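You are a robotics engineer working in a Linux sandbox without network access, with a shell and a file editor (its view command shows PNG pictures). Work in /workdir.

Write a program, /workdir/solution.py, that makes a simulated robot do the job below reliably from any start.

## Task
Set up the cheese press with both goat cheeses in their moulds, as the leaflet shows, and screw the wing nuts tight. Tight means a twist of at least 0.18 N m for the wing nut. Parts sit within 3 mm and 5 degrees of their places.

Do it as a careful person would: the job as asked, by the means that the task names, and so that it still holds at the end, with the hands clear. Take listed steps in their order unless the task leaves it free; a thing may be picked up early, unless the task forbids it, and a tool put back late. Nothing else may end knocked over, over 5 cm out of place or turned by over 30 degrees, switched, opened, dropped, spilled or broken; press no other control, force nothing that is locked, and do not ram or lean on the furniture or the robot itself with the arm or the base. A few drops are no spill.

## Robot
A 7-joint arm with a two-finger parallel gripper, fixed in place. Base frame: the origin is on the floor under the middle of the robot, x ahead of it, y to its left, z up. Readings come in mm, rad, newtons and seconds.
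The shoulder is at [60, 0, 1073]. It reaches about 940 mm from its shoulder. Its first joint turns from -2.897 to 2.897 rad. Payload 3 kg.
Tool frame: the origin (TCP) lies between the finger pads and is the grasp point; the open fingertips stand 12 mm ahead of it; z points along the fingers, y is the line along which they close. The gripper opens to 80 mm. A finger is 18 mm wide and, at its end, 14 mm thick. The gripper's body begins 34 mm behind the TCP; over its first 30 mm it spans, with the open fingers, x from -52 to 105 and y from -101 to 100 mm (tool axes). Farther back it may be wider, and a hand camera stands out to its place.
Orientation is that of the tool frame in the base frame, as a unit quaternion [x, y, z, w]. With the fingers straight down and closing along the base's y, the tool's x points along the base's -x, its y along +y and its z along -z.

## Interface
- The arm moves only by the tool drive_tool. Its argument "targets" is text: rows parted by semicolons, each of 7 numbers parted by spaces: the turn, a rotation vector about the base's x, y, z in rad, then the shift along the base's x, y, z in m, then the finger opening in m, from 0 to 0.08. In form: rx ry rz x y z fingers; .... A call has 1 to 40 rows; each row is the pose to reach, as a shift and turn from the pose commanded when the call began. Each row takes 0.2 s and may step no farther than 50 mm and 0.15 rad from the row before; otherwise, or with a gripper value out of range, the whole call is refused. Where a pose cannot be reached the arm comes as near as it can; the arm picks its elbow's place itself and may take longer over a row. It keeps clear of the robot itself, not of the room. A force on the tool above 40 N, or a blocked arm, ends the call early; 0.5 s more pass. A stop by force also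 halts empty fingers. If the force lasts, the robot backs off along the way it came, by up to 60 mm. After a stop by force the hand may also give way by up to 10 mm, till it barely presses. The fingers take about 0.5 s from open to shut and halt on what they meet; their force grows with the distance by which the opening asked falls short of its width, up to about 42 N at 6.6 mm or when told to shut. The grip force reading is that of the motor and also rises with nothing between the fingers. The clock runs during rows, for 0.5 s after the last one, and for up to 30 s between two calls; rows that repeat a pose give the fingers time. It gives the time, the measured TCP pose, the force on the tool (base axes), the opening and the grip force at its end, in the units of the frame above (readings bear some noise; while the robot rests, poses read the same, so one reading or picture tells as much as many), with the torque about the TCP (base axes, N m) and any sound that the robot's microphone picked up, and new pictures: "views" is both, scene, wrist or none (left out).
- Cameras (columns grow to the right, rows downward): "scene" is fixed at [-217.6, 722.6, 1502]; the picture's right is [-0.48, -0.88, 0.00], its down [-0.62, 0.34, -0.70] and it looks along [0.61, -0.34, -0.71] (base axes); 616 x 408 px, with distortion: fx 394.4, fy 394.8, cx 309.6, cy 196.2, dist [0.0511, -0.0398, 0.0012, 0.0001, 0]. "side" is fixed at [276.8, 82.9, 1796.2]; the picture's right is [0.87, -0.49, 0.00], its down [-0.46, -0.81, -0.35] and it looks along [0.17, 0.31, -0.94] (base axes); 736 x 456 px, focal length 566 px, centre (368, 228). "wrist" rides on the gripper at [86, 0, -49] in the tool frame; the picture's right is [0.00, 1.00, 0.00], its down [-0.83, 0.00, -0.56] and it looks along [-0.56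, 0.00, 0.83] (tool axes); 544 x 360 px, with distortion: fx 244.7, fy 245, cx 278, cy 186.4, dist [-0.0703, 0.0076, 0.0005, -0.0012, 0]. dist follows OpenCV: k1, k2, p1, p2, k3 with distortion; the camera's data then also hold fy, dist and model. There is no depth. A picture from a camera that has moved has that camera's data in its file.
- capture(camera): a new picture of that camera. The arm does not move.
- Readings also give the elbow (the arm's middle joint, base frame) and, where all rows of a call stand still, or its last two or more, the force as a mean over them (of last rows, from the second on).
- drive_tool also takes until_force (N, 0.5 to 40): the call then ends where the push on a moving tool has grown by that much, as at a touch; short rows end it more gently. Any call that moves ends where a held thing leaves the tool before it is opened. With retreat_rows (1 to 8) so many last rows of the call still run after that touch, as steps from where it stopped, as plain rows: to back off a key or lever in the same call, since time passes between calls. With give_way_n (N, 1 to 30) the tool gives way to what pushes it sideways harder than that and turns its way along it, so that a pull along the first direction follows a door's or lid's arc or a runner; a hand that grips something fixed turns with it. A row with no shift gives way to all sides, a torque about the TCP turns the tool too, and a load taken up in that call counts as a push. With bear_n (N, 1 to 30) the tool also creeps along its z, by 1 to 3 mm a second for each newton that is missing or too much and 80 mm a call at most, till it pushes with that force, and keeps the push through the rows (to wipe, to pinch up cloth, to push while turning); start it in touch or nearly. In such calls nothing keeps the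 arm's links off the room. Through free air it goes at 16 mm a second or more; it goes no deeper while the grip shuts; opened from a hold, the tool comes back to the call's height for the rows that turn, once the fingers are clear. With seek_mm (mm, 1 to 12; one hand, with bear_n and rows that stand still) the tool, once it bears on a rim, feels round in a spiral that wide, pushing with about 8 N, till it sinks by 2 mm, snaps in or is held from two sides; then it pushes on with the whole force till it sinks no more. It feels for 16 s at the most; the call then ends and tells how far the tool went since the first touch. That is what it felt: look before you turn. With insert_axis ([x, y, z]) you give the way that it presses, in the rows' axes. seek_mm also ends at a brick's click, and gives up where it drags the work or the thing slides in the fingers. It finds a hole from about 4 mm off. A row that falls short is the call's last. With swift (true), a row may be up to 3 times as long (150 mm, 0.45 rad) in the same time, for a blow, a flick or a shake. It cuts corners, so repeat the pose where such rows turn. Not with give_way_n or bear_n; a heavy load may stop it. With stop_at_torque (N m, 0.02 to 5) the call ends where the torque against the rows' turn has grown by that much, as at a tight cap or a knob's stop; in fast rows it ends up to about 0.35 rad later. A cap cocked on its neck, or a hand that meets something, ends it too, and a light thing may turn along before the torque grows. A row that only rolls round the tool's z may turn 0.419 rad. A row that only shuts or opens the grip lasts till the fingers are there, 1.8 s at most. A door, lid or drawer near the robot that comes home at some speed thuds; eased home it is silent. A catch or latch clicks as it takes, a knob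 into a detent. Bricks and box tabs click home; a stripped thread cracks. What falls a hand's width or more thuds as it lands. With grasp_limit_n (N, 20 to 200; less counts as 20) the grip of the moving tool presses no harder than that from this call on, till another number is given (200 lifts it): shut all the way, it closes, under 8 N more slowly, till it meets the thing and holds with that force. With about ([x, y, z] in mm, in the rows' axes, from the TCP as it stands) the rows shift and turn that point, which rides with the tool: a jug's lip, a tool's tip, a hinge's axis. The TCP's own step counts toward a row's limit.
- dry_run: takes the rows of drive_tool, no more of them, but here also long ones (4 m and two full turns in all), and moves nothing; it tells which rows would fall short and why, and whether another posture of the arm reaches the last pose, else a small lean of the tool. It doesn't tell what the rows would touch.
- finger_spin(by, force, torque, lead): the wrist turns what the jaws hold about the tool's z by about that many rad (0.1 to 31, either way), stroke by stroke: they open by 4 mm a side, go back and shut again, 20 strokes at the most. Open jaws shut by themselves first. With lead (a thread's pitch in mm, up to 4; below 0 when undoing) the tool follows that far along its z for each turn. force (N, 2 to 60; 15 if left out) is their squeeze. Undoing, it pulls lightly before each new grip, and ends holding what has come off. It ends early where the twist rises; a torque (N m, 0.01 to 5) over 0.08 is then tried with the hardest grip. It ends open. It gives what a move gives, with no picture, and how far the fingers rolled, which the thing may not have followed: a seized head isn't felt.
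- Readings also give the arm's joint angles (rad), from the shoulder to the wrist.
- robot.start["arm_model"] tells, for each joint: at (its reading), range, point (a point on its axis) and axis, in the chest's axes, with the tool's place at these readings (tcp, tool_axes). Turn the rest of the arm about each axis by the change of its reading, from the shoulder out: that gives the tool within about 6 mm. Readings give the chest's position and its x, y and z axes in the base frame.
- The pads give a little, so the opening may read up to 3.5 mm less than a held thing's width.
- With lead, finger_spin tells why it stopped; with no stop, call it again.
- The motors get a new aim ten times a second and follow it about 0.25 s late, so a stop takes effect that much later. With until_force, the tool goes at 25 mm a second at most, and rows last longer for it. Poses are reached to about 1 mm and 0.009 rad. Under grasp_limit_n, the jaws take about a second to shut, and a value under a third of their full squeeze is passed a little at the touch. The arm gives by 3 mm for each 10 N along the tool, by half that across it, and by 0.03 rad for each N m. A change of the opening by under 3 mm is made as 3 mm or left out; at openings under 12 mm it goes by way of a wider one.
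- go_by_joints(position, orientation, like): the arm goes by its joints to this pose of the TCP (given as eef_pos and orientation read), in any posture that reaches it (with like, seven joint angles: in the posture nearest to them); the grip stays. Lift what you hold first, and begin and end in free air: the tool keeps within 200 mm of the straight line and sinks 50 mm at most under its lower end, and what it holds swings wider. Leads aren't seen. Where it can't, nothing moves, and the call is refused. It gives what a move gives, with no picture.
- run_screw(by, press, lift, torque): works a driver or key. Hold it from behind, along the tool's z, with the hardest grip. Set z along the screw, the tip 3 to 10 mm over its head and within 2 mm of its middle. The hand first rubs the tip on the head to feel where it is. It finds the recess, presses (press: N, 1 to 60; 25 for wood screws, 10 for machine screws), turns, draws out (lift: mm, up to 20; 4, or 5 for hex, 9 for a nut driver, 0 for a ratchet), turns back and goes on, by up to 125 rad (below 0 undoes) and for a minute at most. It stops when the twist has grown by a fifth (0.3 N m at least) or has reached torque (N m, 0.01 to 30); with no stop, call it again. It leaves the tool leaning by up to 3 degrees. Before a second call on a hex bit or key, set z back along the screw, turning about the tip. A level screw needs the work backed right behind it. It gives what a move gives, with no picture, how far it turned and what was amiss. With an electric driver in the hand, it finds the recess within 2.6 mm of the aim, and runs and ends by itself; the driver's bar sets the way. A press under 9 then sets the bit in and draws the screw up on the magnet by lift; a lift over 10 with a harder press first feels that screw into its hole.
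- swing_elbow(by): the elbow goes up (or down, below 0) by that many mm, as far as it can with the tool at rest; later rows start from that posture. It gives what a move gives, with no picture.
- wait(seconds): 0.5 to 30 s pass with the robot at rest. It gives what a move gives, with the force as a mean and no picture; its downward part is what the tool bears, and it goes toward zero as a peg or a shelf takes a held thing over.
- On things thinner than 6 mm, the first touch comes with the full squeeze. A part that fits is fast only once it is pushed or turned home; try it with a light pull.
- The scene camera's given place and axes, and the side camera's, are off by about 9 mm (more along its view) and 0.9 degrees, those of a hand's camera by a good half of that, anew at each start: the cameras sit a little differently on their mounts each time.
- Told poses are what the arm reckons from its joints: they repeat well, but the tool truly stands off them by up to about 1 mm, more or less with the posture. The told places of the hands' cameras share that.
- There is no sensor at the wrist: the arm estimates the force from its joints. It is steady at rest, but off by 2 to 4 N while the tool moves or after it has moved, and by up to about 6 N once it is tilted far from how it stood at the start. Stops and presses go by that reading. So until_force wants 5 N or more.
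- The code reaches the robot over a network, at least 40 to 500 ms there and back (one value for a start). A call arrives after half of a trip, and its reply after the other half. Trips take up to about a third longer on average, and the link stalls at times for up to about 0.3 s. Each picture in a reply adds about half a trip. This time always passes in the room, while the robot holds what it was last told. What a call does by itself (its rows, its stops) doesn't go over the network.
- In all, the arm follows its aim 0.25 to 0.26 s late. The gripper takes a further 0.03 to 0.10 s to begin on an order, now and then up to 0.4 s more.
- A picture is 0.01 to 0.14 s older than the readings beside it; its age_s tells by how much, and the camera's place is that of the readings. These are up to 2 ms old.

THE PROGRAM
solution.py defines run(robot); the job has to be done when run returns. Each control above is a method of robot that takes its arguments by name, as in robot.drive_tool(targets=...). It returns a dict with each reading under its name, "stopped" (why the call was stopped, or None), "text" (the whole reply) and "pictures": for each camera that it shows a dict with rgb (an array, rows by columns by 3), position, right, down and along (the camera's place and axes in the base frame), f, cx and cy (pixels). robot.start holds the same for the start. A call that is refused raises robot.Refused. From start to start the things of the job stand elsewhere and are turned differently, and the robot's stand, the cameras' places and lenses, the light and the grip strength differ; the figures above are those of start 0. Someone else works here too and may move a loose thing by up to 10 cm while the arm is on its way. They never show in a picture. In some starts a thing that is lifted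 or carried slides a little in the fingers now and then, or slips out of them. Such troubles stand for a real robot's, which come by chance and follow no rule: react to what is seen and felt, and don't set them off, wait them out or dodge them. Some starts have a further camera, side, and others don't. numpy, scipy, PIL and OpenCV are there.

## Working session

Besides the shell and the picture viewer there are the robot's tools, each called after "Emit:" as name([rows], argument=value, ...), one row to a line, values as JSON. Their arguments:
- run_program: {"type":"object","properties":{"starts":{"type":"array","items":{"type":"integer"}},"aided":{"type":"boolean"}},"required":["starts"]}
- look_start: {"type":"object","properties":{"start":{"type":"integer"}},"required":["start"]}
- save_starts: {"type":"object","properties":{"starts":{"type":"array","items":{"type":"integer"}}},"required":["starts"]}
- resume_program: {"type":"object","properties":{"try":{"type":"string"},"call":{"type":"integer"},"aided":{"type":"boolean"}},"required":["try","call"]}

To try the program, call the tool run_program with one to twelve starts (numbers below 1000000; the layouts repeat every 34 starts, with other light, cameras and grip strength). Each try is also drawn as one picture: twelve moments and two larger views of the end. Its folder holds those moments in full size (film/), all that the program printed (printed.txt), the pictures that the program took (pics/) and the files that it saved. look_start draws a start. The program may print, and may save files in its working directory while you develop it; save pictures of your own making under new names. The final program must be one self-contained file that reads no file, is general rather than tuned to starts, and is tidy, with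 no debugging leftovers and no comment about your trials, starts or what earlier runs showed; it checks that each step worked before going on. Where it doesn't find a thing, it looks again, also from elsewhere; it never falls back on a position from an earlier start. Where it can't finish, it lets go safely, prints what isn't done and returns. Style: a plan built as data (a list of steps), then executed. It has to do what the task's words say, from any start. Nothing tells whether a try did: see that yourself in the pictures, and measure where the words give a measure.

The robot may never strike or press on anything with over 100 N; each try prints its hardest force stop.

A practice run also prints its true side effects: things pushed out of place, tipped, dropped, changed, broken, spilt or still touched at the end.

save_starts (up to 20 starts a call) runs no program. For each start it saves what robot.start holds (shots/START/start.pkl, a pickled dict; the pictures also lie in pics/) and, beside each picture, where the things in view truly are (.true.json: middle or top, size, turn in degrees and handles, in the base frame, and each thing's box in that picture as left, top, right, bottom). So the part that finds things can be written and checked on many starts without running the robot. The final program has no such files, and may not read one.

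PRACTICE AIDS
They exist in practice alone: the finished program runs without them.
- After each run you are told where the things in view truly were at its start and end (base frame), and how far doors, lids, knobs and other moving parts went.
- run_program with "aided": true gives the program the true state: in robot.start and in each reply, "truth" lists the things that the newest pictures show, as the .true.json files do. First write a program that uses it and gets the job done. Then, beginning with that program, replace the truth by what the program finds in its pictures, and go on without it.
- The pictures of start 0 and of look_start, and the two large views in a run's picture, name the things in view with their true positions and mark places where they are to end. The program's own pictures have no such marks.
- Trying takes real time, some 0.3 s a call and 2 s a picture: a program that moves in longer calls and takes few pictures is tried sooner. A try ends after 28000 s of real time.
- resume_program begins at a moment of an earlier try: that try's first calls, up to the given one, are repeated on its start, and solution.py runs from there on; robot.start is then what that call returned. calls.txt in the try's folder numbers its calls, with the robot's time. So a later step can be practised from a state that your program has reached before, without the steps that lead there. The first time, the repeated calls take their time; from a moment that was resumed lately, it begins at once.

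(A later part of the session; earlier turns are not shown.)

```bash
cd /workdir && cat src/g_bench.py src/h_grips.py
```

```text
# ---------------------------------------------------------------- what stands where

INVENTORY = {"leaflet": 1, "mould board": 1, "curd board": 1, "pan": 1, "mould": 2, "cheese": 2, "bar": 1,
             "follower": 2, "nut": 2}


class Bench:
    """The things on the table, kept up to date from the hand camera's pictures."""

    def __init__(self, hand):
        self.hand, self.arm, self.palette = hand, hand.arm, Palette()
        self.things, self.views, self.table_z = [], [], TABLE_Z
        self.base = None

    def of_kind(self, kind):
        return [t for t in self.things if t.kind == kind]

    def others(self, thing):
        return [t for t in self.things if t is not thing]

    def relief(self, without=None):
        return Relief(self.others(without), self.table_z)

    def ground(self, p):
        """A level pose on the table under p, turned as the press is."""
        return Pose(turn(Z, heading(self.base.pose.R[:, 0])), (p[0], p[1], self.table_z))

    def go(self, goal, relief=None, load=None, opening=None):
        """Move to the goal and take a picture there."""
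        self.hand.opening = self.hand.opening if opening is None else opening
        way = route(self.hand, goal, relief or self.relief(), load)
        if way is None:
            raise Setback("there is no clear way for the hand")
        stopped = self.hand.drive(way + [goal], views="wrist")
        if stopped:
            raise Setback(f"the hand was stopped on its way ({stopped})")
        self.views.append(self.hand.look())
        return self.views[-1]

    def look_at(self, target, distance, relief=None, unlike=(), subject=None):
        """Take a picture of the target, from about that far and from another side than the poses in unlike."""
        relief = relief or self.relief()
        poses = [viewpoint(self.arm, target, distance * k, yaw, lean) for k in (1, 1.25, 1.6, 2.1)
                 for yaw in range(-80, 190, 20) for lean in (-20, 0, 20, 40)]
        joints, slack, room = relief.arm_room(self.arm, poses)
        eyes = np.array([pose(NOMINAL_MOUNT.p) for pose in poses]) - target
        costs = np.linalg.norm(eyes, axis=1) / distance * 2 + 0.25 * np.abs(joints - self.hand.joints).max(1)
        costs += 4 * (0.72 - unit(eyes)[:, 2]).clip(0)
        for pose in unlike:
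            costs += 6 * (unit(eyes) @ unit(pose(NOMINAL_MOUNT.p) - target) - 0.7).clip(0)
        clear = (slack > 0.2) & (room >= 18) & (relief.finger_room(poses, OPEN, np.inf) >= 18)
        order = [i for i in np.argsort(costs) if clear[i]]
        if subject:
            points = subject.pose(subject.shape.core)
            shown = {i: unhidden(points, eyes[i] + target, self.others(subject)).mean() for i in order[:40]}
            order = sorted(shown, key=lambda i: costs[i] - 3 * shown[i])
        for i in order[:6]:
            if route(self.hand, poses[i], relief):
                return self.go(poses[i], relief, opening=OPEN)
        raise Setback("there is no place to look from")

    def overlook(self, zones, yaw, lean):
        """Take a picture of each zone from above everything."""
        ceiling = Relief([], self.table_z, LEAFLET_H)
        for zone in sorted(zones, key=lambda z: np.linalg.norm(z - self.hand.pose.p)):
            poses = [viewpoint(self.arm, zone, distance, yaw, lean) for distance in range(300, 640, 10)]
            slack = self.arm.solve(poses)[1]
            high = [pose for pose, s in zip(poses, slack) if pose.p[2] > self.table_z + LEAFLET_H + 42 and s > 0.05]
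            relief = self.relief() if self.of_kind("leaflet") else ceiling
            if high and route(self.hand, high[0], relief):
                self.go(high[0], relief, opening=OPEN)

    def find_base(self):
        ceiling = Relief([], self.table_z, LEAFLET_H)
        self.hand.line(self.hand.pose.shifted(Z * max(1100 - self.hand.pose.p[2], 1)))
        for azimuth, radius in ((15, 430), (-25, 480), (55, 480), (15, 620), (-70, 430), (100, 430)):
            spot = self.arm.shoulder * (1, 1, 0) + turn(Z, azimuth) @ X * radius
            self.go(self.arm.upright_at(spot + Z * 1130), ceiling)
            middle = Pose(turn(Z, azimuth), spot * 1.1 + Z * TABLE_Z)
            for base in Search("base", self.views[-2:], [], self.palette, middle, (380, 560)).find(1):
                away = base.pose.R[:, 1] @ (base.pose.p - self.arm.shoulder) > 0
                base.pose = Pose(turn(Z, heading(base.pose.R[:, 0]) + 180 * (not away)), (*base.pose.p[:2], TABLE_Z))
                return base
        raise Setback("the press's base is nowhere to be seen")

    def survey(self):
        """Find the base, learn on it how the camera sits, and find everything else."""
        self.base = self.find_base()
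        self.things = [self.base]
        zones = self.base.pose([(-290, 40, 0), (0, 40, 0), (270, 50, 0)])
        self.overlook(zones, 0, 0)
        self.overlook(zones, 140, 20)
        fit([self.base], self.views, reaches=(20, 16, 12, 9, 6, 4, 3, 2), mount=self.hand.mount)
        self.palette.adapt(self.base, self.views)
        self.complete(["leaflet"])
        far_views, close = list(self.views), []
        relief = Relief(self.things, self.table_z, LOOSE_HEIGHT if self.of_kind("leaflet") else LEAFLET_H)
        for _ in range(3):
            close.append(self.look_at(self.base.pose(Z * 45), 210, relief, [view.tool() for view in close]))
        fit([self.base], self.views, reaches=(8, 6, 4, 3, 2, 2, 1.5, 1, 1), mount=self.hand.mount)
        if support(self.base, close)[0] < 0.45:
            raise Setback("the pictures of the base do not agree with one another")
        self.views = far_views
        self.complete(INVENTORY)

    def missing(self, kinds):
        return [kind for kind in kinds if len(self.of_kind(kind)) < INVENTORY[kind]]

    def search(self, kinds, middle, reach):
        for kind in self.missing(kinds):
            search = Search(kind, self.views[-9:], self.things, self.palette, self.ground(middle), reach)
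            self.things += search.find(INVENTORY[kind] - len(self.of_kind(kind)))

    def complete(self, kinds):
        """Search the pictures for what is missing of these kinds, and take more of them while anything is."""
        for zones, yaw, lean in (([], 0, 0), ([(-300, 60), (0, 90), (290, 70)], 70, 10),
                                 ([(-380, 150), (-330, -120), (0, -140), (330, -120), (380, 150)], -30, 10)):
            if self.missing(kinds):
                self.overlook([self.base.pose((u, v, 0)) for u, v in zones], yaw, lean)
                self.search(kinds, self.base.pose(Y * 40), (570, 330))

    def refit(self, thing, hold, held):
        """Fit a thing to the pictures, and tell how well the latest bears it out (None: it does not show there)."""
        others = self.others(thing) + list(held)
        if support(thing, self.views[-1:], others)[1] < 2 * thing.shape.radius:
            return None
        trial = Thing(thing.kind, thing.pose)
        fit([trial], best_views(thing, self.views), others, (3, 2, 1.4, 1, 1), hold)
        share = support(trial, self.views[-1:], others)[0]
        if share > 0.35:
            thing.pose = trial.pose
        return share

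    def review(self, thing, hold=3.0, held=()):
        """Check in the latest picture that the thing is where it was."""
        share = self.refit(thing, hold, held)
        if share is not None and share < 0.4:
            thing.quality = 0.0
            raise Setback(f"the {thing.kind} is not where it was")

    def inspect(self, thing):
        """Look at a thing closely from two sides, and tell whether it is about where it was."""
        self.views = []
        for _ in range(2):
            self.look_at(thing.centre(), 130 + 0.6 * thing.shape.radius, None, [v.tool() for v in self.views], thing)
        upright = KINDS[thing.kind].sections and thing.pose.tilt() < 40
        poses = leanings(thing.kind, thing.pose) if upright else [thing.pose] + attitudes(thing.kind, thing.centre())
        found = best_fit(thing.kind, poses, self.views, self.others(thing), self.palette)
        if found.quality > 0.48:
            thing.pose, thing.quality = found.pose, found.quality
        return found.quality > 0.48

    def refind(self, thing):
        """Look for a thing that is not where it was: nearby first, then everywhere."""
        print(f"Looking for the {thing.kind} again.")
        known = self.others(thing)
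        self.things, self.views = list(known), []
        try:
            relief = Relief(known, self.table_z, LOOSE_HEIGHT)
            for _ in range(3):
                self.look_at(thing.centre(), 270, relief, [view.tool() for view in self.views])
            self.search([thing.kind], thing.centre(), [150 + thing.shape.radius] * 2)
            self.complete([thing.kind])
        finally:
            found = self.things[len(known):]
            self.things = known + [thing] + found[1:]
        if not found:
            raise Setback(f"the {thing.kind} is nowhere to be seen")
        thing.pose, thing.quality = found[0].pose, found[0].quality

    def locate(self, thing):
        """Bring a thing's pose up to date, wherever it has got to."""
        if thing.quality == 0 or not self.inspect(thing):
            thing.quality = 0.0
            self.refind(thing)
            if not self.inspect(thing):
                thing.quality = 0.0
                raise Setback(f"what looked like the {thing.kind} is not it")

    def clearings(self, thing, relief):
        """Level spots beside and before the press, those near the thing and within easy reach first."""
        spots = self.base.pose([(x, y, 0) for x in range(-360, 361, 30) for y in range(-90, 91, 30)])
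        heights = relief.heights(spots[:, None] + [turn(Z, a) @ X * r for r in range(0, 49, 8) for a in range(0, 360, 15)])
        spots[:, 2] = heights[..., 0].mean(1)
        spots = spots[(heights[..., 3].max(1) - heights[..., 0].min(1) < 2.5) & (spots[:, 2] < self.table_z + BOARD_H + 3)]
        hands = [[self.arm.upright_at(spot + Z * 16, yaw) for spot in spots] for yaw in (0, 90)]
        cramped = sum(relief.arm_room(self.arm, poses)[2] < 9 for poses in hands if poses)
        reach = np.linalg.norm((spots - self.arm.shoulder)[:, :2], axis=1)
        way = np.linalg.norm(spots - thing.pose.p, axis=1)
        return spots[np.argsort(way + 3 * (np.abs(reach - 560) - 120).clip(0) + 400 * cramped)]


# ---------------------------------------------------------------- ways to hold the parts

class Grip:
    """The tool's pose in a part's frame, the width that it holds there, and how little it is liked.

    A makeshift grip only serves to bring the part to where it can be taken better."""

    def __init__(self, pose, width, cost=0.0, gap=7.0, makeshift=False):
        self.pose, self.width, self.cost, self.opening, self.makeshift = pose, width, cost, width + 2 * gap, makeshift


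def pinch(x, y, tips, yaw, pitch):
    """Fingers from above, leaning by pitch about the line on which they close, with their lowest corner at tips."""
    R, lean = turn(Z, yaw) @ DOWN @ turn(Y, pitch), np.radians(pitch)
    return Pose(R, (x, y, tips + 7 * np.cos(lean) + 9 * abs(np.sin(lean))) - 5 * R[:, 2])


def grips_for(thing, relief):
    if thing.kind == "nut":
        return nut_grips(thing, relief)
    if thing.kind == "pan":
        return [Grip(pinch(x, side * 38, 6, yaw, pitch), 2, (pitch / 15) ** 2 + abs(x) / 3, gap) for x in (0, -4, 4)
                for side in SIDES for yaw in (0, 180) for pitch in range(-40, 41, 10) for gap in (6, 3.5)]
    if thing.kind == "bar":
        return list(bar_grips())
    width, tips = {"mould": (56, MOULD_H - 18), "cheese": (46, CHEESE_H - 14), "follower": (22, FOLLOWER_H - 15)}[thing.kind]
    if thing.pose.tilt() < 40:
        return [Grip(pinch(0, 0, tips, yaw, pitch), width, (pitch / 18) ** 2 + 7 / gap, gap)
                for yaw in range(0, 360, 15) for pitch in range(-60, 61, 10) for gap in (7, 3.5)]
    level = heading(thing.pose.R[2])
    return [Grip(pinch(0, 0, tips - 3, level + yaw, pitch), width) for yaw in (0, 180) for pitch in range(-180, 180, 5)]


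def bar_grips():
    """Pinches across the bar, also shallow ones, and askew ones that take it by two opposite edges."""
    for roll, depth, x, side, pitch, gap in product(range(-50, 51, 5), (11, 8, 5.5, 4), range(-105, 106, 15), SIDES,
                                                    (0, -10, 10, -20, 20, -35, 35), (7, 4.5)):
        cos, sin = np.cos(np.radians(roll)), abs(np.sin(np.radians(roll)))
        if depth > 3.9 + abs(pitch) / 14:
            tool = pinch(x * side, 0, BAR_H / 2 * cos - 15 * sin - depth, 90 + 90 * side, pitch)
            cost = (pitch / 15) ** 2 + (roll / 10) ** 2 + abs(x - 15) / 20 + 30 / depth + 7 / gap
            yield Grip(Pose(turn(X, roll), Z * BAR_H / 2) @ tool, 30 * cos + BAR_H * sin, cost, gap,
                       abs(roll) > 10 or abs(x) > 70)


def bite(tools, points):
    """How closing jaws meet the points, for each tool pose: the middle and the width of what they hold, how far
    within its pad the weaker contact lies, and a cost for contacts that are askew, pointed or off the pads' middle."""
    x, y, z = np.moveaxis(placed(points, [tool.inv() for tool in tools]), -1, 0)
    depth = np.minimum(9 - np.abs(x), 12 - z)
    fronts = np.array([np.where(depth > -1, side * y, -99) for side in SIDES])
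    reach = fronts.max(-1)
    touched = (fronts > reach[..., None] - 0.8) & (depth > 0)
    low, high = (sign * np.where(touched, sign * np.array([x, z])[:, None], 99).min(-1) for sign in (1, -1))
    width = reach.sum(0)
    askew = np.degrees(np.arctan2(np.linalg.norm((low.max(1) - high.min(1)).clip(0), axis=0), width))
    cost = (askew / 12) ** 2 + 4 / (2 + (high - low)[0].max(0).clip(0)) + np.abs(high + low)[0].max(0) / 16
    return (reach[1] - reach[0]) / 2, width, np.where(touched, depth, 0).max(-1).min(0) * (askew < 24), cost


def nut_grips(nut, relief):
    """Level pinches of a nut as it lies, from all sides and as low as the ground lets the fingers go.

    Only those across both wing tips, or across the boss of an upright nut, can set it on a rod."""
    points, wings = nut.pose(nut.shape.points), heading(nut.pose.R[:, 0])
    ways = [(yaw, along, lift, pitch) for yaw in range(0, 360, 15) for along in range(-16, 17, 4) for lift in (0, 7, 12)
            for pitch in (0, -5, 5, -15, 15, -25, 25, -35, 35, -45, 45)]
    tools = [pinch(*(nut.centre() + turn(Z, wings + yaw) @ X * along)[:2], points[:, 2].min() + lift, wings + yaw, pitch)
             for yaw, along, lift, pitch in ways]
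    middles, widths, holds, _ = bite(tools, points)
    keep = np.flatnonzero(holds > 2)
    tools = [tools[i] @ Pose(p=Y * middles[i]) for i in keep]
    grips = []
    for gap in (10.0, 6.0, 3.0):
        swept = np.concatenate([finger_points(tools, widths[keep] + 2 * g) for g in (0, gap / 2, gap)], 1)
        raised = [tool.shifted(Z * rise) for tool, rise in zip(tools, (relief.shortfall(swept) + 1.2).clip(0))]
        for i, tool, _, width, hold, cost in zip(keep, raised, *bite(raised, points)):
            yaw, _, _, pitch = ways[i]
            if hold > min(2 + 0.07 * abs(pitch), 3.2) and width > widths[i] - 2:
                proper = width > 40 if yaw % 180 == 90 else yaw % 180 == 0 and width > 17 and nut.pose.tilt() < 25
                cost += 8 / hold + (pitch / 45) ** 2 + 3 / gap
                grips.append(Grip(nut.pose.inv() @ tool, width, cost, gap, not proper))
    return grips
```

```bash
cd /workdir && cat src/i_moves.py src/j_screw.py
```

```text
# ---------------------------------------------------------------- picking up and putting down

class Goal:
    """Where a part is to go.

    seats(): the poses that will do, which follow the guides as these are seen afresh; drop: how far above
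    its seat the part may be let go; slack: how far above it may come to rest; press: how far it may sink on."""

    def __init__(self, seats, guides=(), drop=0.0, slack=3.0, press=6.0):
        self.seats, self.guides, self.drop, self.slack, self.press = seats, guides, drop, slack, press


class Mover:
    """Carries one part at a time."""
    SHIFTS = [(0, 0, 0), (0, 0, 0), (1.5, 0, 0), (-1.5, 0, 0), (0, 1.5, 0), (0, -1.5, 0)]
    SHOVE = 60.0

    def __init__(self, bench):
        self.bench, self.hand = bench, bench.hand
        self.held = self.in_hand = self.width = None

    def strain(self, tools, opening, relief):
        """A cost for each tool pose: low where there is room and the joints are free, infinite where it can't be."""
        costs = np.full(len(tools), np.inf)
        fingers = relief.finger_room(tools, opening) if tools else []
        fit_for = [i for i, tool in enumerate(tools) if fingers[i] >= 1.5 and tool.R[2, 2] < 0.2]
        if fit_for:
            joints, slack, room = relief.arm_room(self.hand.arm, [tools[i] for i in fit_for])
            roll_left = np.abs(joints[:, 6:] - self.hand.arm.range[6]).min(1)
            cost = 6 / fingers[fit_for] + 15 / room.clip(1) + 0.35 / slack.clip(0.01, 0.8)
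            costs[fit_for] = np.where((room >= 4.5) & (slack > 0.03) & (roll_left > 0.3), cost, np.inf)
        return costs

    def landings(self, seats, in_hand, width, relief, drop):
        """The seats open to a part so held, cheapest first, each as its cost, index and tool pose for letting go."""
        tools = [seat @ in_hand.inv() for seat in seats]
        rises = (relief.shortfall(finger_points(tools, width + RELEASE)) + 2).clip(0, drop)
        tools = [tool.shifted(Z * rise) for tool, rise in zip(tools, rises)]
        costs = self.strain(tools, width + RELEASE, relief) + rises / 10
        return [(costs[i], i, tools[i]) for i in np.argsort(costs) if costs[i] < np.inf]

    def choose(self, thing, goals):
        """The first of the goals that can be reached, if any, and the grip that serves best to take the thing there."""
        around, without = self.bench.relief(), self.bench.relief(thing)
        every = sorted(grips_for(thing, without), key=lambda grip: grip.cost)
        for goal in goals:
            best, choice, seats = np.inf, None, goal.seats()
            grips = [grip for grip in every if seats and not (goal.guides and grip.makeshift)]
            while grips and grips[0].cost + 4 < best:
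                batch, grips = grips[:500], grips[500:]
                costs = self.strain([thing.pose @ g.pose for g in batch], [g.opening for g in batch], around)
                costs += [grip.cost for grip in batch]
                for i in np.argsort(costs)[:100]:
                    if costs[i] + 2 < best:
                        landings = self.landings(seats, batch[i].pose.inv(), batch[i].width, without, goal.drop)
                        if landings and costs[i] + landings[0][0] < best:
                            best, choice = costs[i] + landings[0][0], batch[i]
            if choice:
                return goal, choice
        return None, None

    def shove(self, thing):
        """Push a part that the fingers can't take a little way along the ground, to where they have most room."""
        hand, bench = self.hand, self.bench
        around, without = bench.relief(), bench.relief(thing)
        points, centre = thing.pose(thing.shape.skin), thing.centre()
        pushes, steps = [], np.arange(0, self.SHOVE + 1, 10)
        for way in (turn(Z, bearing) @ X for bearing in range(0, 360, 10)):
            if without.shortfall(points + way * steps[:, None, None], 0).max() > 4:
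                continue
            pinches = [pinch(*(centre + way * (self.SHOVE - 10))[:2], points[:, 2].min() + 4, yaw, pitch)
                       for yaw in range(0, 360, 20) for pitch in range(-45, 46, 15)]
            ease = np.sqrt(np.isfinite(self.strain(pinches, 40, without)).mean())
            in_line = points[np.abs((points - centre) @ np.cross(Z, way)) < 14]
            behind = centre + way * (((in_line - centre) @ way).min(initial=0) - 22)
            for yaw, lean in product(range(-90, 181, 15), (0, 15, 30, 45)):
                R = leaning(hand.arm, centre, yaw, lean)
                tool = Pose(R, behind - 12 * R[:, 2])
                rise = without.shortfall(finger_points([tool.shifted(way * step) for step in steps], 0)).max() + 3
                if centre[2] + rise < points[:, 2].max() - 5:
                    pushes.append((tool.shifted(Z * rise), way, rise / 3 - 60 * ease))
        costs = (self.strain([tool for tool, _, _ in pushes], 0, around) + [cost for _, _, cost in pushes]
                 + self.strain([tool.shifted(way * self.SHOVE) for tool, way, _ in pushes], 0, without))
        if costs.min(initial=np.inf) == np.inf:
            raise Setback(f"the {thing.kind} lies where the fingers can't take it")
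        tool, way, _ = pushes[costs.argmin()]
        print(f"Pushing the {thing.kind} to where it can be taken.")
        bench.go(Pose(tool.R, (*tool.p[:2], points[:, 2].max() + 35)), around, opening=0.0)
        bench.review(thing)
        if not hand.line(tool, 8, until_force=8):
            hand.line(tool.shifted(way * self.SHOVE), 5, until_force=8)
        thing.pose = thing.pose.shifted(way * max((hand.pose.p - tool.p) @ way - 10, 0))
        hand.line(hand.pose.shifted(-way * 4), settle=0)
        hand.line(hand.pose.shifted(Z * 45), 12)

    def rest(self, thing, attitudes):
        """The goal of lying in a clearing in one of the attitudes, with its top toward the robot if it is on its side."""
        relief, seats = self.bench.relief(thing), []
        for spot, R, yaw in product(self.bench.clearings(thing, relief), attitudes, range(-60, 121, 30)):
            R = turn(Z, self.hand.arm.azimuth(spot) + 180 - heading(R[:, 2]) + yaw) @ R
            seat = Pose(R, spot - np.r_[(R @ thing.shape.centre)[:2], (thing.shape.corners @ R[2]).min()])
            if len(seats) < 36 and relief.heights(seat(thing.shape.skin)).max() < spot[2] + 2.5:
                seats.append(seat)
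        return Goal(lambda: seats, drop=8.0, slack=8.0)

    def take(self, thing, grip):
        """Pick the thing up. Fingertips that have to be just over the ground feel for it first."""
        hand, bench = self.hand, self.bench
        tool = thing.pose @ grip.pose
        rise = thing.pose(thing.shape.corners)[:, 2].max() + 14 - finger_points([tool], grip.opening)[..., 2].min()
        bench.go(tool.shifted(Z * rise), opening=grip.opening)
        bench.review(thing)
        tool = thing.pose @ grip.pose
        low = bench.relief(thing).shortfall(finger_points([tool], grip.opening))[0] > -2.5
        above, short = tool.shifted(Z * (rise - 3)), tool.shifted(Z * 2 * low)
        stopped = hand.drive(between(hand.pose, above, 10) + between(above, short, 10) + [short], until_force=8)
        bench.views = []
        if low and not stopped:
            hand.line(tool.shifted(-Z * 6), 1.0, until_force=6)
            hand.line(Pose(tool.R, (*tool.p[:2], hand.pose.p[2] + 0.8)))
        if hand.pose.p[2] > tool.p[2] + 3:
            raise Setback(f"the fingers met something on their way down to the {thing.kind}")
        self.squeeze(thing.kind, grip.width)
        if hand.width < 1 or not (grip.makeshift or -4.5 < hand.width - grip.width < 2.5):
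            raise Setback(f"the fingers closed to {hand.width:.0f} mm on the {thing.kind}, not to {grip.width:.0f} mm")
        self.held, self.width, self.in_hand = thing, hand.width, hand.pose.inv() @ thing.pose
        bench.things.remove(thing)
        stopped = hand.line(hand.pose.shifted(Z * 20), 6)
        if stopped or not self.holding():
            raise Setback(f"the {thing.kind} did not come up with the hand")

    def squeeze(self, kind, width):
        """Cheese is held just firmly enough to be carried, and the thin mould with half the force."""
        if kind != "cheese":
            self.hand.grip(0, grasp_limit_n=20 if kind == "mould" else 200)
            return
        for short in (1.2, 1.7, 2.2, 2.7):
            self.hand.drive([self.hand.pose] * 4, [width + 4] + [width - short] * 3)
            if self.hand.reply["gripper_force"] > 2.5:
                return
        raise Setback("the fingers feel no cheese between them")

    def holding(self):
        return self.hand.reply["gripper_force"] > 1 and self.hand.width > max(self.width - 5, 1)

    def examine(self):
        """See from the latest picture how the held part sits in the fingers, where it may have slid."""
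        thing, views = self.held, [self.hand.look()]
        thing.pose = expected = self.hand.pose @ self.in_hand
        fit([thing], views, (), (3, 2, 1.4, 1, 1), hold=8)
        thing.quality = support(thing, views)[0]
        for x, z, pitch in np.ndindex(3, 4, 3):
            if thing.quality < 0.62:
                slid = self.hand.pose @ Pose(turn(Y, 12 * pitch - 12), (6 * x - 6, 0, 5 * z - 5)) @ self.hand.pose.inv()
                trial = Thing(thing.kind, slid @ expected)
                fit([trial], views, (), (5, 4, 3, 2, 1.4, 1, 1), hold=2)
                share = support(trial, views)[0]
                if share > thing.quality + 0.05:
                    thing.pose, thing.quality = trial.pose, share
        if thing.quality < 0.4 or not self.holding():
            raise Setback(f"the {thing.kind} has slipped in the fingers")
        self.in_hand = self.hand.pose.inv() @ thing.pose

    def put(self, goal):
        """Lower the held part onto the best of the goal's seats, trying anew where it sticks, and let it go."""
        hand, bench, thing = self.hand, self.bench, self.held
        relief, load = bench.relief(), self.in_hand(thing.shape.skin)
        for _, index, tool in self.landings(goal.seats(), self.in_hand, self.width, relief, goal.drop)[:8]:
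            hover = tool.shifted(Z * (max(relief.shortfall(tool(load), 4), 0) + 8))
            if route(hand, hover, relief, load):
                break
        else:
            raise Setback(f"the {thing.kind} can't be put down as it is held")
        bench.go(hover, relief, load)
        for shift in self.SHIFTS:
            self.examine()
            for guide in goal.guides:
                bench.review(guide, 20, [thing])
            seat = goal.seats()[index]
            landings = self.landings([seat], self.in_hand, self.width, bench.relief(), goal.drop)
            if not landings:
                raise Setback(f"the {thing.kind} can't be put down as it now sits in the fingers")
            tool = landings[0][2].shifted(np.array(shift))
            above = tool.shifted(Z * max(hand.pose.p[2] - tool.p[2], 3))
            near = tool.shifted(Z * 3)
            hand.line(above, 8, settle=0)
            hand.drive(between(above, near, 8) + between(near, tool.shifted(-Z * goal.press), 1.2), until_force=8)
            if hand.pose.p[2] - tool.p[2] < goal.slack:
                return self.let_go(seat)
            if not self.holding():
                raise Setback(f"the {thing.kind} left the fingers short of its place")
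            print(f"The {thing.kind} stuck {hand.pose.p[2] - tool.p[2]:.0f} mm above its place.")
            hand.line(above, 8, views="wrist")
            bench.views = [hand.look()]
        raise Setback(f"the {thing.kind} does not go down into its place")

    def let_go(self, seat):
        hand, thing = self.hand, self.held
        hand.grip(self.width + RELEASE + 2)
        thing.pose, self.held = seat, None
        self.bench.things.append(thing)
        hand.line(hand.pose.shifted(Z * 45), 12, views="wrist")
        self.bench.views = [hand.look()]

    def recover(self):
        """After a setback, set down what is still held and bring the empty hand up."""
        hand, thing = self.hand, self.held
        if thing and self.holding():
            try:
                return self.put(self.rest(thing, [(hand.pose @ self.in_hand).R]))
            except Setback as setback:
                print(f"While setting it down: {setback}.")
        if thing:
            if self.holding():
                hand.line(Pose(hand.pose.R, (*hand.pose.p[:2], self.bench.table_z + 10)), 5, until_force=8)
            thing.pose, thing.quality, self.held = hand.pose @ self.in_hand, 0.0, None
            thing.pose.p[2] = self.bench.table_z
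            self.bench.things.append(thing)
        hand.grip(max(hand.width + RELEASE, 30))
        hand.line(hand.pose.shifted(Z * np.clip(self.bench.table_z + 150 - hand.pose.p[2], 1, 60)), 12)


# ---------------------------------------------------------------- turning the nuts

class Screwer:
    """Turns a nut on its rod in strokes of half a turn, holding its boss from above."""
    WOUND_BACK, CLEAR_OF_WINGS, BOSS, OVER_FOOT = 135.0, 56.0, 18.5, 14.5
    TIGHT = 0.42    # N m: enough over the 0.18 asked for to outweigh the noise of the arm's readings

    def __init__(self, bench):
        self.bench, self.hand = bench, bench.hand
        self.start = self.at = self.aim = None
        self.idle_twists = []

    def pose(self, at):
        """The tool's pose so many degrees into a stroke, following the thread."""
        return Pose(self.start.R @ turn(Z, at), self.start.p - Z * THREAD_PITCH * at / 360)

    def roll(self, to, pace):
        return [self.pose(at) for at in np.linspace(self.at, to, int(np.ceil(abs(to - self.at) / pace)) + 1)[1:]]

    def move(self, poses, openings=None, **options):
        stopped = self.hand.drive(poses, openings, self.aim, **options)
        self.aim = self.hand.pose if stopped else poses[-1]
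        return stopped

    def seize(self, nut):
        hand = self.hand
        self.start = hand.arm.upright_at(nut.pose.p + Z * self.OVER_FOOT, self.WOUND_BACK)
        self.at = (heading(self.start.R[:, 0]) - heading(nut.pose.R[:, 0]) + 20) % 180 - 20
        self.start.p[2] += THREAD_PITCH * self.at / 360
        self.aim = self.pose(self.at)
        self.bench.go(self.aim.shifted(Z * 36), opening=self.CLEAR_OF_WINGS)
        self.bench.review(nut)
        self.bench.views = []
        self.start.p[:2] = nut.pose.p[:2]
        self.aim = self.pose(self.at)
        if hand.line(self.aim, 10, until_force=8):
            raise Setback("the fingers met something on their way down to the nut")
        self.close()

    def close(self):
        self.idle_twists.append(self.hand.twist)
        self.hand.grip(0, grasp_limit_n=200)
        if abs(self.hand.width - self.BOSS) > 2.5:
            raise Setback(f"the fingers closed to {self.hand.width:.0f} mm, not on the nut's boss")

    def wind_back(self):
        self.start, self.at = self.start.shifted(-Z * THREAD_PITCH / 2), self.at - 180
        back = [Pose(self.start.R @ turn(Z, at), self.pose(self.at).p) for at in self.at + np.arange(7, -1, -1) * 22.5]
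        rows = [self.aim] + back + back[-1:]
        if self.move(rows, [self.CLEAR_OF_WINGS] * len(rows)):
            raise Setback("the hand could not turn back around the nut")
        self.close()

    def turn(self, degrees, pace, twist):
        """Turn on by that much, at so many degrees a row; tell whether the twist grew by that much first."""
        while degrees > 0.5:
            if self.at > 179:
                self.wind_back()
            to = min(self.at + degrees, 180)
            rows = self.roll(to, pace)[:39]
            stopped = self.move(rows + rows[-1:], stop_at_torque=twist)
            reached = (heading((self.start.R.T @ self.aim.R)[:, 0]) + 90) % 360 - 90
            degrees, self.at = degrees - (reached - self.at), reached
            if stopped and "torque" not in stopped:
                raise Setback(f"the nut could not be turned ({stopped})")
            if stopped:
                return True
        return False

    def tighten(self):
        """Turn on in ever smaller steps till three of them in a row have taken the twist of a tight nut."""
        twists, turned = [0.0] * 3, 0
        while np.mean(twists[-3:]) < self.TIGHT or min(twists[-3:]) < self.TIGHT / 2:
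            if turned > 1440:
                raise Setback("the nut turns without getting tight")
            step = np.interp(max(twists[-2:]), (0.12, 0.2, self.TIGHT), (60, 24, 8))
            stopped = self.turn(step, 6, 0.7)
            twists.append(self.TIGHT if stopped else self.hand.twist - np.median(self.idle_twists))
            turned += step
        return np.mean(twists[-3:])

    def release(self, nut):
        """Let go, and note that the nut has come along with the fingers."""
        nut.pose = Pose(turn(Z, heading(self.aim.R[:, 0])), (*nut.pose.p[:2], self.aim.p[2] - self.OVER_FOOT))
        self.move([self.aim] * 2, [self.CLEAR_OF_WINGS] * 2)
        self.hand.line(self.hand.pose.shifted(Z * 40), 12)
```

```bash
cd /workdir && cat src/k_job.py src/z_run.py src/c_shapes.py src/d_find.py
```

```text
# ---------------------------------------------------------------- the job

LEVELS = {"pan": 15.0, "mould": 18.5, "cheese": 23.0, "follower": 57.0, "bar": 97.0, "nut": ROD_TOP - 5}
SPANS = {"pan": 0.0, "mould": SEAT_X, "cheese": SEAT_X, "follower": SEAT_X, "bar": 0.0, "nut": ROD_X}


class Job:
    """The steps of setting up the press. Each one checks its result and raises a Setback if it is amiss."""

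    def __init__(self, robot):
        self.hand = Hand(robot)
        self.bench = Bench(self.hand)
        self.mover, self.screwer = Mover(self.bench), Screwer(self.bench)
        self.parts, self.tries = {}, Counter()

    def survey(self):
        self.bench.survey()

    def seat(self, kind, side):
        """The place of a part in the press; what goes into a mould follows that mould."""
        base = self.bench.base.pose
        seat = Pose(base.R, base((side * SPANS[kind], 0, LEVELS[kind])))
        if kind in ("cheese", "follower"):
            seat.p[:2] = self.parts["mould", side].pose(Z * MOULD_H)[:2]
        return seat

    def goal(self, kind, side):
        spins = (0, 180) if kind in ("pan", "bar") else range(0, 360, 15)
        guide = self.parts["mould", side] if kind in ("cheese", "follower") else self.bench.base
        leeway = {"cheese": dict(drop=45.0, press=0.0), "follower": dict(drop=10.0), "nut": dict(slack=2.0, press=0.0)}
        return Goal(lambda: [self.seat(kind, side) @ Pose(turn(Z, spin)) for spin in spins], [guide], **leeway.get(kind, {}))

    def seated(self, thing, side):
        """Whether a part, as last seen, is in its place. A nut is so anywhere on its rod."""
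        seat = self.seat(thing.kind, side)
        off = seat.inv()(thing.centre()) - thing.shape.centre
        askew = angle(thing.pose.R[:, 0], seat.R[:, 0]) if thing.kind in ("pan", "bar") else 0
        low = off[2] < 2.5 if thing.kind == "nut" else abs(off[2]) < 3
        return np.hypot(*off[:2]) < 3 and low and min(askew, 180 - askew) < 4 and thing.pose.tilt() < 7

    def spare(self, kind):
        """The loose part of that kind to take next: the least tried, and of those the nearest to the robot."""
        def loose():
            return [t for t in self.bench.of_kind(kind) if t not in self.parts.values()]
        if not loose():
            self.bench.complete([kind])
        if not loose():
            raise Setback(f"no {kind} is to be seen")
        return min(loose(), key=lambda t: (self.tries[t], np.linalg.norm(t.pose.p - self.hand.arm.shoulder)))

    def stages(self, thing):
        """Goals on the way for a part that can't go straight to its place: turned toward upright, or only moved."""
        tilt = thing.pose.tilt()
        if tilt < (40 if thing.kind == "nut" else 135):
            yield self.mover.rest(thing, [np.eye(3)])
        if thing.kind != "nut" and tilt > 135:
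            yield self.mover.rest(thing, [turn(X, 90) @ turn(Z, a) for a in range(0, 360, 30)])
        if thing.kind == "nut" and tilt > 40:
            yield self.mover.rest(thing, [turn(X, 90) @ turn(Z, a + roll) for a in (0, 180) for roll in (-NUT_ROLL, NUT_ROLL)])
        yield self.mover.rest(thing, [thing.pose.R])

    def place(self, kind, side):
        """Bring a part into its place, unless it is there; after a setback, its twin is tried first."""
        thing = self.parts.pop((kind, side), None) or self.spare(kind)
        self.tries[thing] += 1
        if self.bench.base.quality == 0:
            self.bench.locate(self.bench.base)
        for _ in range(6):
            self.bench.locate(thing)
            if self.seated(thing, side):
                break
            final = self.goal(kind, side)
            goal, grip = self.mover.choose(thing, chain([final], self.stages(thing)))
            if goal is None:
                self.mover.shove(thing)
                continue
            self.mover.take(thing, grip)
            self.mover.put(goal)
            if goal is final and (self.bench.refit(thing, 3.0, ()) or 0) > 0.5 and self.seated(thing, side):
                break
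        else:
            raise Setback(f"the {kind} does not stay in its place")
        self.parts[kind, side] = thing

    def gap(self, side):
        """See to it that the nut is on its rod, and tell how far it is above the top of a level bar."""
        self.place("nut", side)
        return self.bench.base.pose.inv()(self.parts["nut", side].pose.p)[2] - LEVELS["bar"] - BAR_H

    def run_down(self, side):
        """Screw a nut down till it meets the bar, but no farther: alone it would only tip the bar."""
        gap = self.gap(side)
        while gap > 1.5:
            nut = self.parts["nut", side]
            self.screwer.seize(nut)
            stiff = self.screwer.turn(360 * gap / THREAD_PITCH, 18, 0.7)
            self.screwer.release(nut)
            before, gap = gap, self.gap(side)
            if gap > max(1.5, before - 0.7):
                raise Setback("the nut is stiff on its rod" if stiff else "the nut does not go down its rod")

    def tighten(self, side):
        self.run_down(side)
        nut = self.parts["nut", side]
        self.screwer.seize(nut)
        twist = self.screwer.tighten()
        self.screwer.release(nut)
        print(f"The nut took a twist of {twist:.2f} N m.")

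    def check(self):
        """Look at the finished press from three sides. The followers' height vouches for the hidden cheeses."""
        bench = self.bench
        bench.views = []
        for _ in range(3):
            bench.look_at(bench.base.pose(Z * 80), 220, None, [view.tool() for view in bench.views])
        for (kind, side), thing in self.parts.items():
            if kind != "cheese":
                fit([thing], bench.views, bench.others(thing), (3, 2, 1.4, 1, 1), hold=10)
                thing.quality = support(thing, bench.views, bench.others(thing))[0]
                if thing.quality < 0.35 or not self.seated(thing, side):
                    raise Setback(f"the {kind} is not in its place")

    def withdraw(self):
        hand = self.hand
        hand.line(hand.pose.shifted(Z * np.clip(self.bench.table_z + 220 - hand.pose.p[2], 1, 100)), 20)


# ---------------------------------------------------------------- the plan

HANDS = {-1: "left", 1: "right"}
PLAN = [
    ("find the press and its parts", Job.survey),
    ("set the pan on the base", Job.place, "pan", 0),
    *[(f"stand the {HANDS[side]} mould in the pan", Job.place, "mould", side) for side in SIDES],
    *[(f"put a cheese into the {HANDS[side]} mould", Job.place, "cheese", side) for side in SIDES],
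    *[(f"put a follower on the {HANDS[side]} cheese", Job.place, "follower", side) for side in SIDES],
    ("lay the bar over the rods", Job.place, "bar", 0),
    *[(f"set a wing nut on the {HANDS[side]} rod", Job.place, "nut", side) for side in SIDES],
    *[(f"run the {HANDS[side]} nut down to the bar", Job.run_down, side) for side in SIDES],
    *[(f"tighten the {HANDS[side]} nut", Job.tighten, side) for side in reversed(SIDES)],
    ("check the finished press", Job.check),
]
ATTEMPTS = 5


def guarded(robot, what, action, *arguments):
    """Carry out an action, and tell whether it went without a setback."""
    try:
        action(*arguments)
        return True
    except (Setback, robot.Refused) as setback:
        print(f"Trying to {what}: {setback}.")
        return False


def run(robot):
    job = Job(robot)
    for number, (what, action, *arguments) in enumerate(PLAN):
        for _ in range(ATTEMPTS):
            if guarded(robot, what, action, job, *arguments):
                break
            guarded(robot, "free the hand", job.mover.recover)
        else:
            print("Not done:", "; ".join(step[0] for step in PLAN[number:]))
            break
    else:
        print("The press is set up and both nuts are tight.")
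    guarded(robot, "lift the hand clear", job.withdraw)


# ---------------------------------------------------------------- the kit, in mm

TABLE_Z, LOOSE_HEIGHT, LEAFLET_H = 740.0, 70.0, 266.0
BOARD_H, BASE_H, ROD_X, ROD_TOP = 8.0, 14.0, 102.0, 123.5
FLOOR_H, SEAT_X = 2.7, 42.0
THREAD_PITCH, NUT_ROLL = 1.25, 17.8
MOULD_H, CHEESE_H, FOLLOWER_H, BAR_H = 55.0, 34.0, 40.0, 14.0
SIDES = (-1, 1)
WING = [(9, 2.5), (17.2, 5.3), (23, 15), (22, 23.2), (15.2, 24), (9, 14.5)]


def base_solids():
    plate = Convex(np.vstack([box((-120, 120), (-55, 55), (2, BASE_H - 2)).corners,
                              box((-118, 118), (-53, 53), (0, BASE_H)).corners]))
    rods = [lathe([(3.9, BASE_H), (3.9, ROD_TOP - 2), (2.6, ROD_TOP - 0.5)], (s * ROD_X, 0), 12) for s in SIDES]
    pegs = [lathe([(4, BASE_H), (4, BASE_H + 3.5), (1, BASE_H + 7.5)], (a * x, b * y), 8)
            for a in SIDES for b in SIDES for x, y in ((88, 22), (55, 44))]
    return [[piece] for piece in [plate] + rods + pegs]


class Kind:
    """A kind of thing: its shape and how to look for it.

    levels: heights over the table at which it stands; sections: heights of its telling cross-sections;
    yaws: its headings; tumbles: the tilts at which it may lie when it is not upright."""

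    def __init__(self, solids, spacing, levels=(0, BOARD_H), sections=(), yaws=(0,), tumbles=()):
        self.shape = Shape(solids, spacing)
        self.levels, self.sections, self.yaws, self.tumbles = levels, sections, yaws, tumbles
        self.flat = len(levels) == 1


KINDS = {
    "finger": Kind([[box((-9, 9), (0, 14), (-8, 12))],
                    [Convex([(x, y, z) for x in (-10.5, 10.5)
                             for y, z in ((4, -8), (16, -8), (26, -30), (26, -42), (0, -42), (0, -30))])]], 5),
    "base": Kind(base_solids(), 4, (0,), (11,), range(0, 180, 5)),
    "leaflet": Kind([[Convex([(x, y, z) for x in (-210, 210)
                              for y, z in ((0, 1.5), (3, 0), (146, LEAFLET_H), (149, LEAFLET_H - 1.5))])]],
                    12, (0,), (3, 25, 60), range(-45, 46, 3)),
    "mould board": Kind([[box((-130, 130), (-125, 125), (0, BOARD_H))]]
                        + [[box((s * 70 - 5, s * 70 + 5), (75, 115), (BOARD_H, 16))] for s in SIDES],
                        6, (0,), (7,), range(-44, 45, 4)),
    "curd board": Kind([[box((-95, 95), (-115, 115), (0, BOARD_H))]], 6, (0,), (7,), range(-44, 45, 4)),
    "pan": Kind([[slab(166, 78, 0, 18, 4), slab(162, 74, FLOOR_H, 18, 2)]]
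                + [[cylinder(31.2, FLOOR_H, 10, (s * SEAT_X, 0)), lathe([(30.2, FLOOR_H), (30.9, 10)], (s * SEAT_X, 0))]
                   for s in SIDES], 4, sections=(17,), yaws=range(0, 180, 6)),
    "mould": Kind([[lathe([(26.5, 0), (28.1, 2), (28.1, MOULD_H)]), cylinder(25, 4.5, MOULD_H)]],
                  4, sections=(54,), tumbles=(90,)),
    "cheese": Kind([[lathe([(20, 0), (22.1, 0.9), (23, 3), (23, CHEESE_H - 3), (22.1, CHEESE_H - 0.9), (20, CHEESE_H)])]],
                   4, sections=(31,), tumbles=(90,)),
    "bar": Kind([[box((-118, 118), (-15, 15), (0, BAR_H))]
                 + [cylinder(4.75, 0, BAR_H, (s * ROD_X, 0), 16) for s in SIDES]],
                4, (0, BOARD_H, 16), (13,), range(0, 180, 4)),
    "follower": Kind([[lathe([(22.8, 0), (24.1, 1.8), (24.1, 9.3)])],
                      [lathe([(11, 9.3), (11, FOLLOWER_H - 1.5), (9.5, FOLLOWER_H)], sides=24)]],
                     3, sections=(8, 38), tumbles=(112,)),
    "nut": Kind([[cylinder(9.4, 0, 13.2, sides=20), cylinder(4.4, 0, 13.2, sides=12)]]
                + [[Convex([(s * x, y, z) for x, z in WING for y in (-1.9, 1.9)])] for s in SIDES],
                2, tumbles=(0, 90, 125, 165)),
}


# ---------------------------------------------------------------- finding things

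class Palette:
    """The colours of the materials, as mean and spread of the tint, taken relative to the green of the base."""
    TINTS = {
        "table": ((0.71, 0.213, 0.22), (0.07, 0.02, 0.2)),
        "base": ((0.02, 0.0, 0.0), (0.16, 0.07, 0.4)),
        "board": ((0.03, 0.223, 0.0), (0.06, 0.02, 0.25)),
        "leaflet": ((0.29, 0.227, 0.6), (0.06, 0.025, 0.22)),
        "pan": ((0.235, 0.243, 0.2), (0.055, 0.02, 0.35)),
        "mould": ((0.165, 0.235, 0.4), (0.055, 0.02, 0.4)),
        "cheese": ((0.39, 0.206, 0.68), (0.085, 0.022, 0.27)),
        "follower": ((0.78, 0.221, 0.4), (0.1, 0.02, 0.24)),
        "bar": ((0.87, 0.246, 0.05), (0.09, 0.022, 0.24)),
        "nut": ((1.25, 0.04, 0.0), (0.3, 0.09, 0.5)),
    }

    def __init__(self):
        self.green, self.tints = np.array([-0.28, -0.245, 4.67]), dict(self.TINTS)

    def adapt(self, base, views):
        """Take the light's colour from the base, and the table's colour from the strip before it."""
        def tint(xs, ys, z):
            points = base.pose([(x, y, z) for x in np.linspace(*xs, 15) for y in np.linspace(*ys, 6)])
            return np.median(np.vstack([sample(v.tint, v.project(points[v.unobstructed(points)])) for v in views]), 0)
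        self.green = tint((-80, 80), (-40, 40), BASE_H)
        self.tints["table"] = (tint((-250, 250), (-170, -100), 0) - self.green, self.TINTS["table"][1])

    def share(self, kind, tint):
        """How likely the tints are those of that kind of thing rather than of what it lies on."""
        def closeness(name):
            mean, spread = self.tints[name]
            return np.exp(-0.5 * np.square((tint - np.float32(self.green + mean)) / np.float32(spread)).sum(-1))
        material = kind.split()[-1]
        return closeness(material) / (sum(closeness(name) for name in {material, "table", "board"}) + 0.04)

    def match(self, thing, views, others):
        """The mean share of the thing's own colour over what the views show of it."""
        points = thing.pose(thing.shape.core)
        others = [o for o in others if o is not thing]
        tints = [sample(v.tint, v.project(points[v.unobstructed(points, others)])) for v in views]
        shares = self.share(thing.kind, np.vstack(tints + [np.zeros((0, 3))]))
        return shares.mean() if len(shares) else 0.0


class Search:
    """Looks for one kind of thing within reach (along x and y) of a pose on the table."""
    CELL = 3.0

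    def __init__(self, kind, views, others, palette, middle, reach):
        self.kind, self.views, self.others, self.palette, self.middle = kind, views, list(others), palette, middle
        self.grid = np.moveaxis(np.mgrid[-reach[0]:reach[0]:self.CELL, -reach[1]:reach[1]:self.CELL, :1], 0, -1)[:, :, 0]
        tall = [o for o in others if "board" not in o.kind or "board" in kind]
        frees = [1.0 - view.cover(tall) for view in views]
        self.votes = [np.float32(np.dstack([palette.share(kind, v.tint) * free, free])) for v, free in zip(views, frees)]

    def overhead(self, z):
        """What the views agree on at that height: the share of the colour, and the edges' doubled direction."""
        total = np.zeros(self.grid.shape[:2] + (4,), np.float32)
        points = self.middle(self.grid + Z * z)
        for view, vote in zip(self.views, self.votes):
            uv = view.project(points)
            seen, shades = sample(vote, uv) * view.inside(uv)[..., None], sample(view.shades, uv)
            gx, gy = (cv2.Scharr(shades, cv2.CV_32F, *d, scale=1 / 32) for d in ((0, 1), (1, 0)))
            xx, yy, xy = (cv2.transform(a * b, np.ones((1, 3))) for a, b in ((gx, gx), (gy, gy), (gx, gy)))
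            gain = seen[..., 1] / (xx + yy + 0.05 ** 2)
            total += np.dstack([seen, (xx - yy) * gain, 2 * xy * gain])
        return [total[..., i] / (total[..., 1] + 0.5) for i in (0, 2, 3)]

    def peaks(self, score, least):
        found = np.argwhere((score == cv2.dilate(score, np.ones((9, 9)))) & (score > max(least, 0.12 * score.max())))
        return sorted(map(tuple, found), key=lambda peak: -score[peak])[:6]

    def upright(self):
        """Groups of poses to start from, around the places where the shape's cross-sections match."""
        kind = KINDS[self.kind]
        half = int(min(kind.shape.radius * 1.2 + 15, 230) / self.CELL)
        patch = np.moveaxis(np.mgrid[-half:half + 1, -half:half + 1, :1], 0, -1).reshape(-1, 3) * self.CELL
        scores = np.zeros((len(kind.levels), len(kind.yaws)) + self.grid.shape[:2], np.float32)
        for z in kind.sections:
            layers = [self.overhead(level + z) for level in kind.levels]
            section = np.float32(kind.shape.distance(patch + Z * z)).reshape(2 * half + 1, -1)
            for i, yaw in enumerate(kind.yaws):
                distance = cv2.warpAffine(section, cv2.getRotationMatrix2D((half, half), yaw, 1), section.shape,
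                                          borderValue=99)
                nx, ny = np.gradient(distance.clip(None, 20), self.CELL)
                inside, ring = distance < self.CELL / 2, (distance > 4) & (distance < 14)
                band = np.exp(-0.5 * (distance / 2.5) ** 2)
                band /= (band * (nx * nx + ny * ny)).sum()
                kernels = inside / inside.sum() - 0.5 * ring / ring.sum(), band * (nx * nx - ny * ny), band * 2 * nx * ny
                for j, layer in enumerate(layers):
                    colour, a, b = (cv2.filter2D(image, -1, kernel, borderType=cv2.BORDER_CONSTANT)
                                    for image, kernel in zip(layer, kernels))
                    scores[j, i] += colour.clip(0) * (a + b + 0.03).clip(0)
        for x, y in self.peaks(scores.max((0, 1)), 0.01):
            j, i = np.unravel_index(scores[..., x, y].argmax(), scores.shape[:2])
            pose = self.middle @ Pose(turn(Z, kind.yaws[i]), self.grid[x, y] + Z * kind.levels[j])
            yield leanings(self.kind, pose)

    def tumbled(self):
        """Groups of poses to start from, in all attitudes, around the patches of the thing's colour."""
        shape = KINDS[self.kind].shape
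        height = BOARD_H / 2 + 0.4 * shape.radius
        patches = cv2.GaussianBlur(self.overhead(height)[0], (0, 0), 0.45 * shape.radius / self.CELL)
        for peak in self.peaks(patches, 0.12):
            yield attitudes(self.kind, self.middle(self.grid[peak] + Z * height))

    def find(self, count):
        """Up to so many things that the views bear out."""
        kind, found = KINDS[self.kind], []
        for groups, reach in [(self.upright, max(5, kind.shape.radius / 22))] * bool(kind.sections) + [(self.tumbled, 9)] * bool(kind.tumbles):
            for poses in groups():
                centre = poses[0](kind.shape.centre)
                if any(np.linalg.norm(t.centre() - centre) < 0.7 * kind.shape.radius for t in found):
                    continue
                thing = best_fit(self.kind, poses, self.views, self.others + found, self.palette, reach)
                if thing.quality > 0.3 and not any(thing.overlaps(o) for o in self.others + found):
                    found = sorted(found + [thing], key=lambda t: -t.quality)[:count]
                if len(found) == count and found[-1].quality > 0.42:
                    return found
        return found


def leanings(kind, pose):
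    """The pose, and others near it: slid along its length, or leaning as on a board's edge."""
    length, width, height = KINDS[kind].shape.corners.max(0)
    top = Pose(p=Z * height)
    slides = [Pose(p=X * k * length / 14) for k in (-3, -2, -1, 1, 2, 3) if length > 90]
    leans = [top @ Pose(turn(X, 220 * i / width) @ turn(Y, 260 * j / length)) @ top.inv()
             for i in range(-2, 3) for j in range(-2, 3) if 0 < i * i + j * j < 8 and not KINDS[kind].flat]
    return [pose] + [pose @ change for change in slides + leans]


def attitudes(kind, centre):
    """Poses in all the ways in which a thing may lie with its middle there."""
    turns = [turn(Z, yaw) @ turn(X, tilt) for tilt in KINDS[kind].tumbles for yaw in range(0, 360 if tilt else 180, 30)]
    return [Pose(R, centre - R @ KINDS[kind].shape.centre) for R in turns]


def best_views(thing, views, count=5):
    """The views that show most of the thing, from nearest."""
    points = thing.pose(thing.shape.core)
    worth = [v.unobstructed(points).mean() / np.linalg.norm(v.pose().p - thing.centre()) for v in views]
    return [views[i] for i in np.argsort(worth)[::-1][:count] if worth[i] > 0.25 * max(worth)]


def best_fit(kind, poses, views, others, palette, reach=5):
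    """The thing, fitted from each of the poses, at the one whose edges and colour the views bear out best."""
    trials = [Thing(kind, pose) for pose in poses]
    views = best_views(trials[0], views)
    for reaches, keep in (((reach, 0.75 * reach, 3.5), 6), ((3.5, 3, 2, 1.4, 1, 1), 1)):
        for thing in trials:
            fit([thing], views, others, reaches)
            thing.quality = support(thing, views, others)[0] * min(1, palette.match(thing, views, others) / 0.5) ** 0.5
        trials = sorted(trials, key=lambda thing: -thing.quality)[:keep]
    return trials[0]
```

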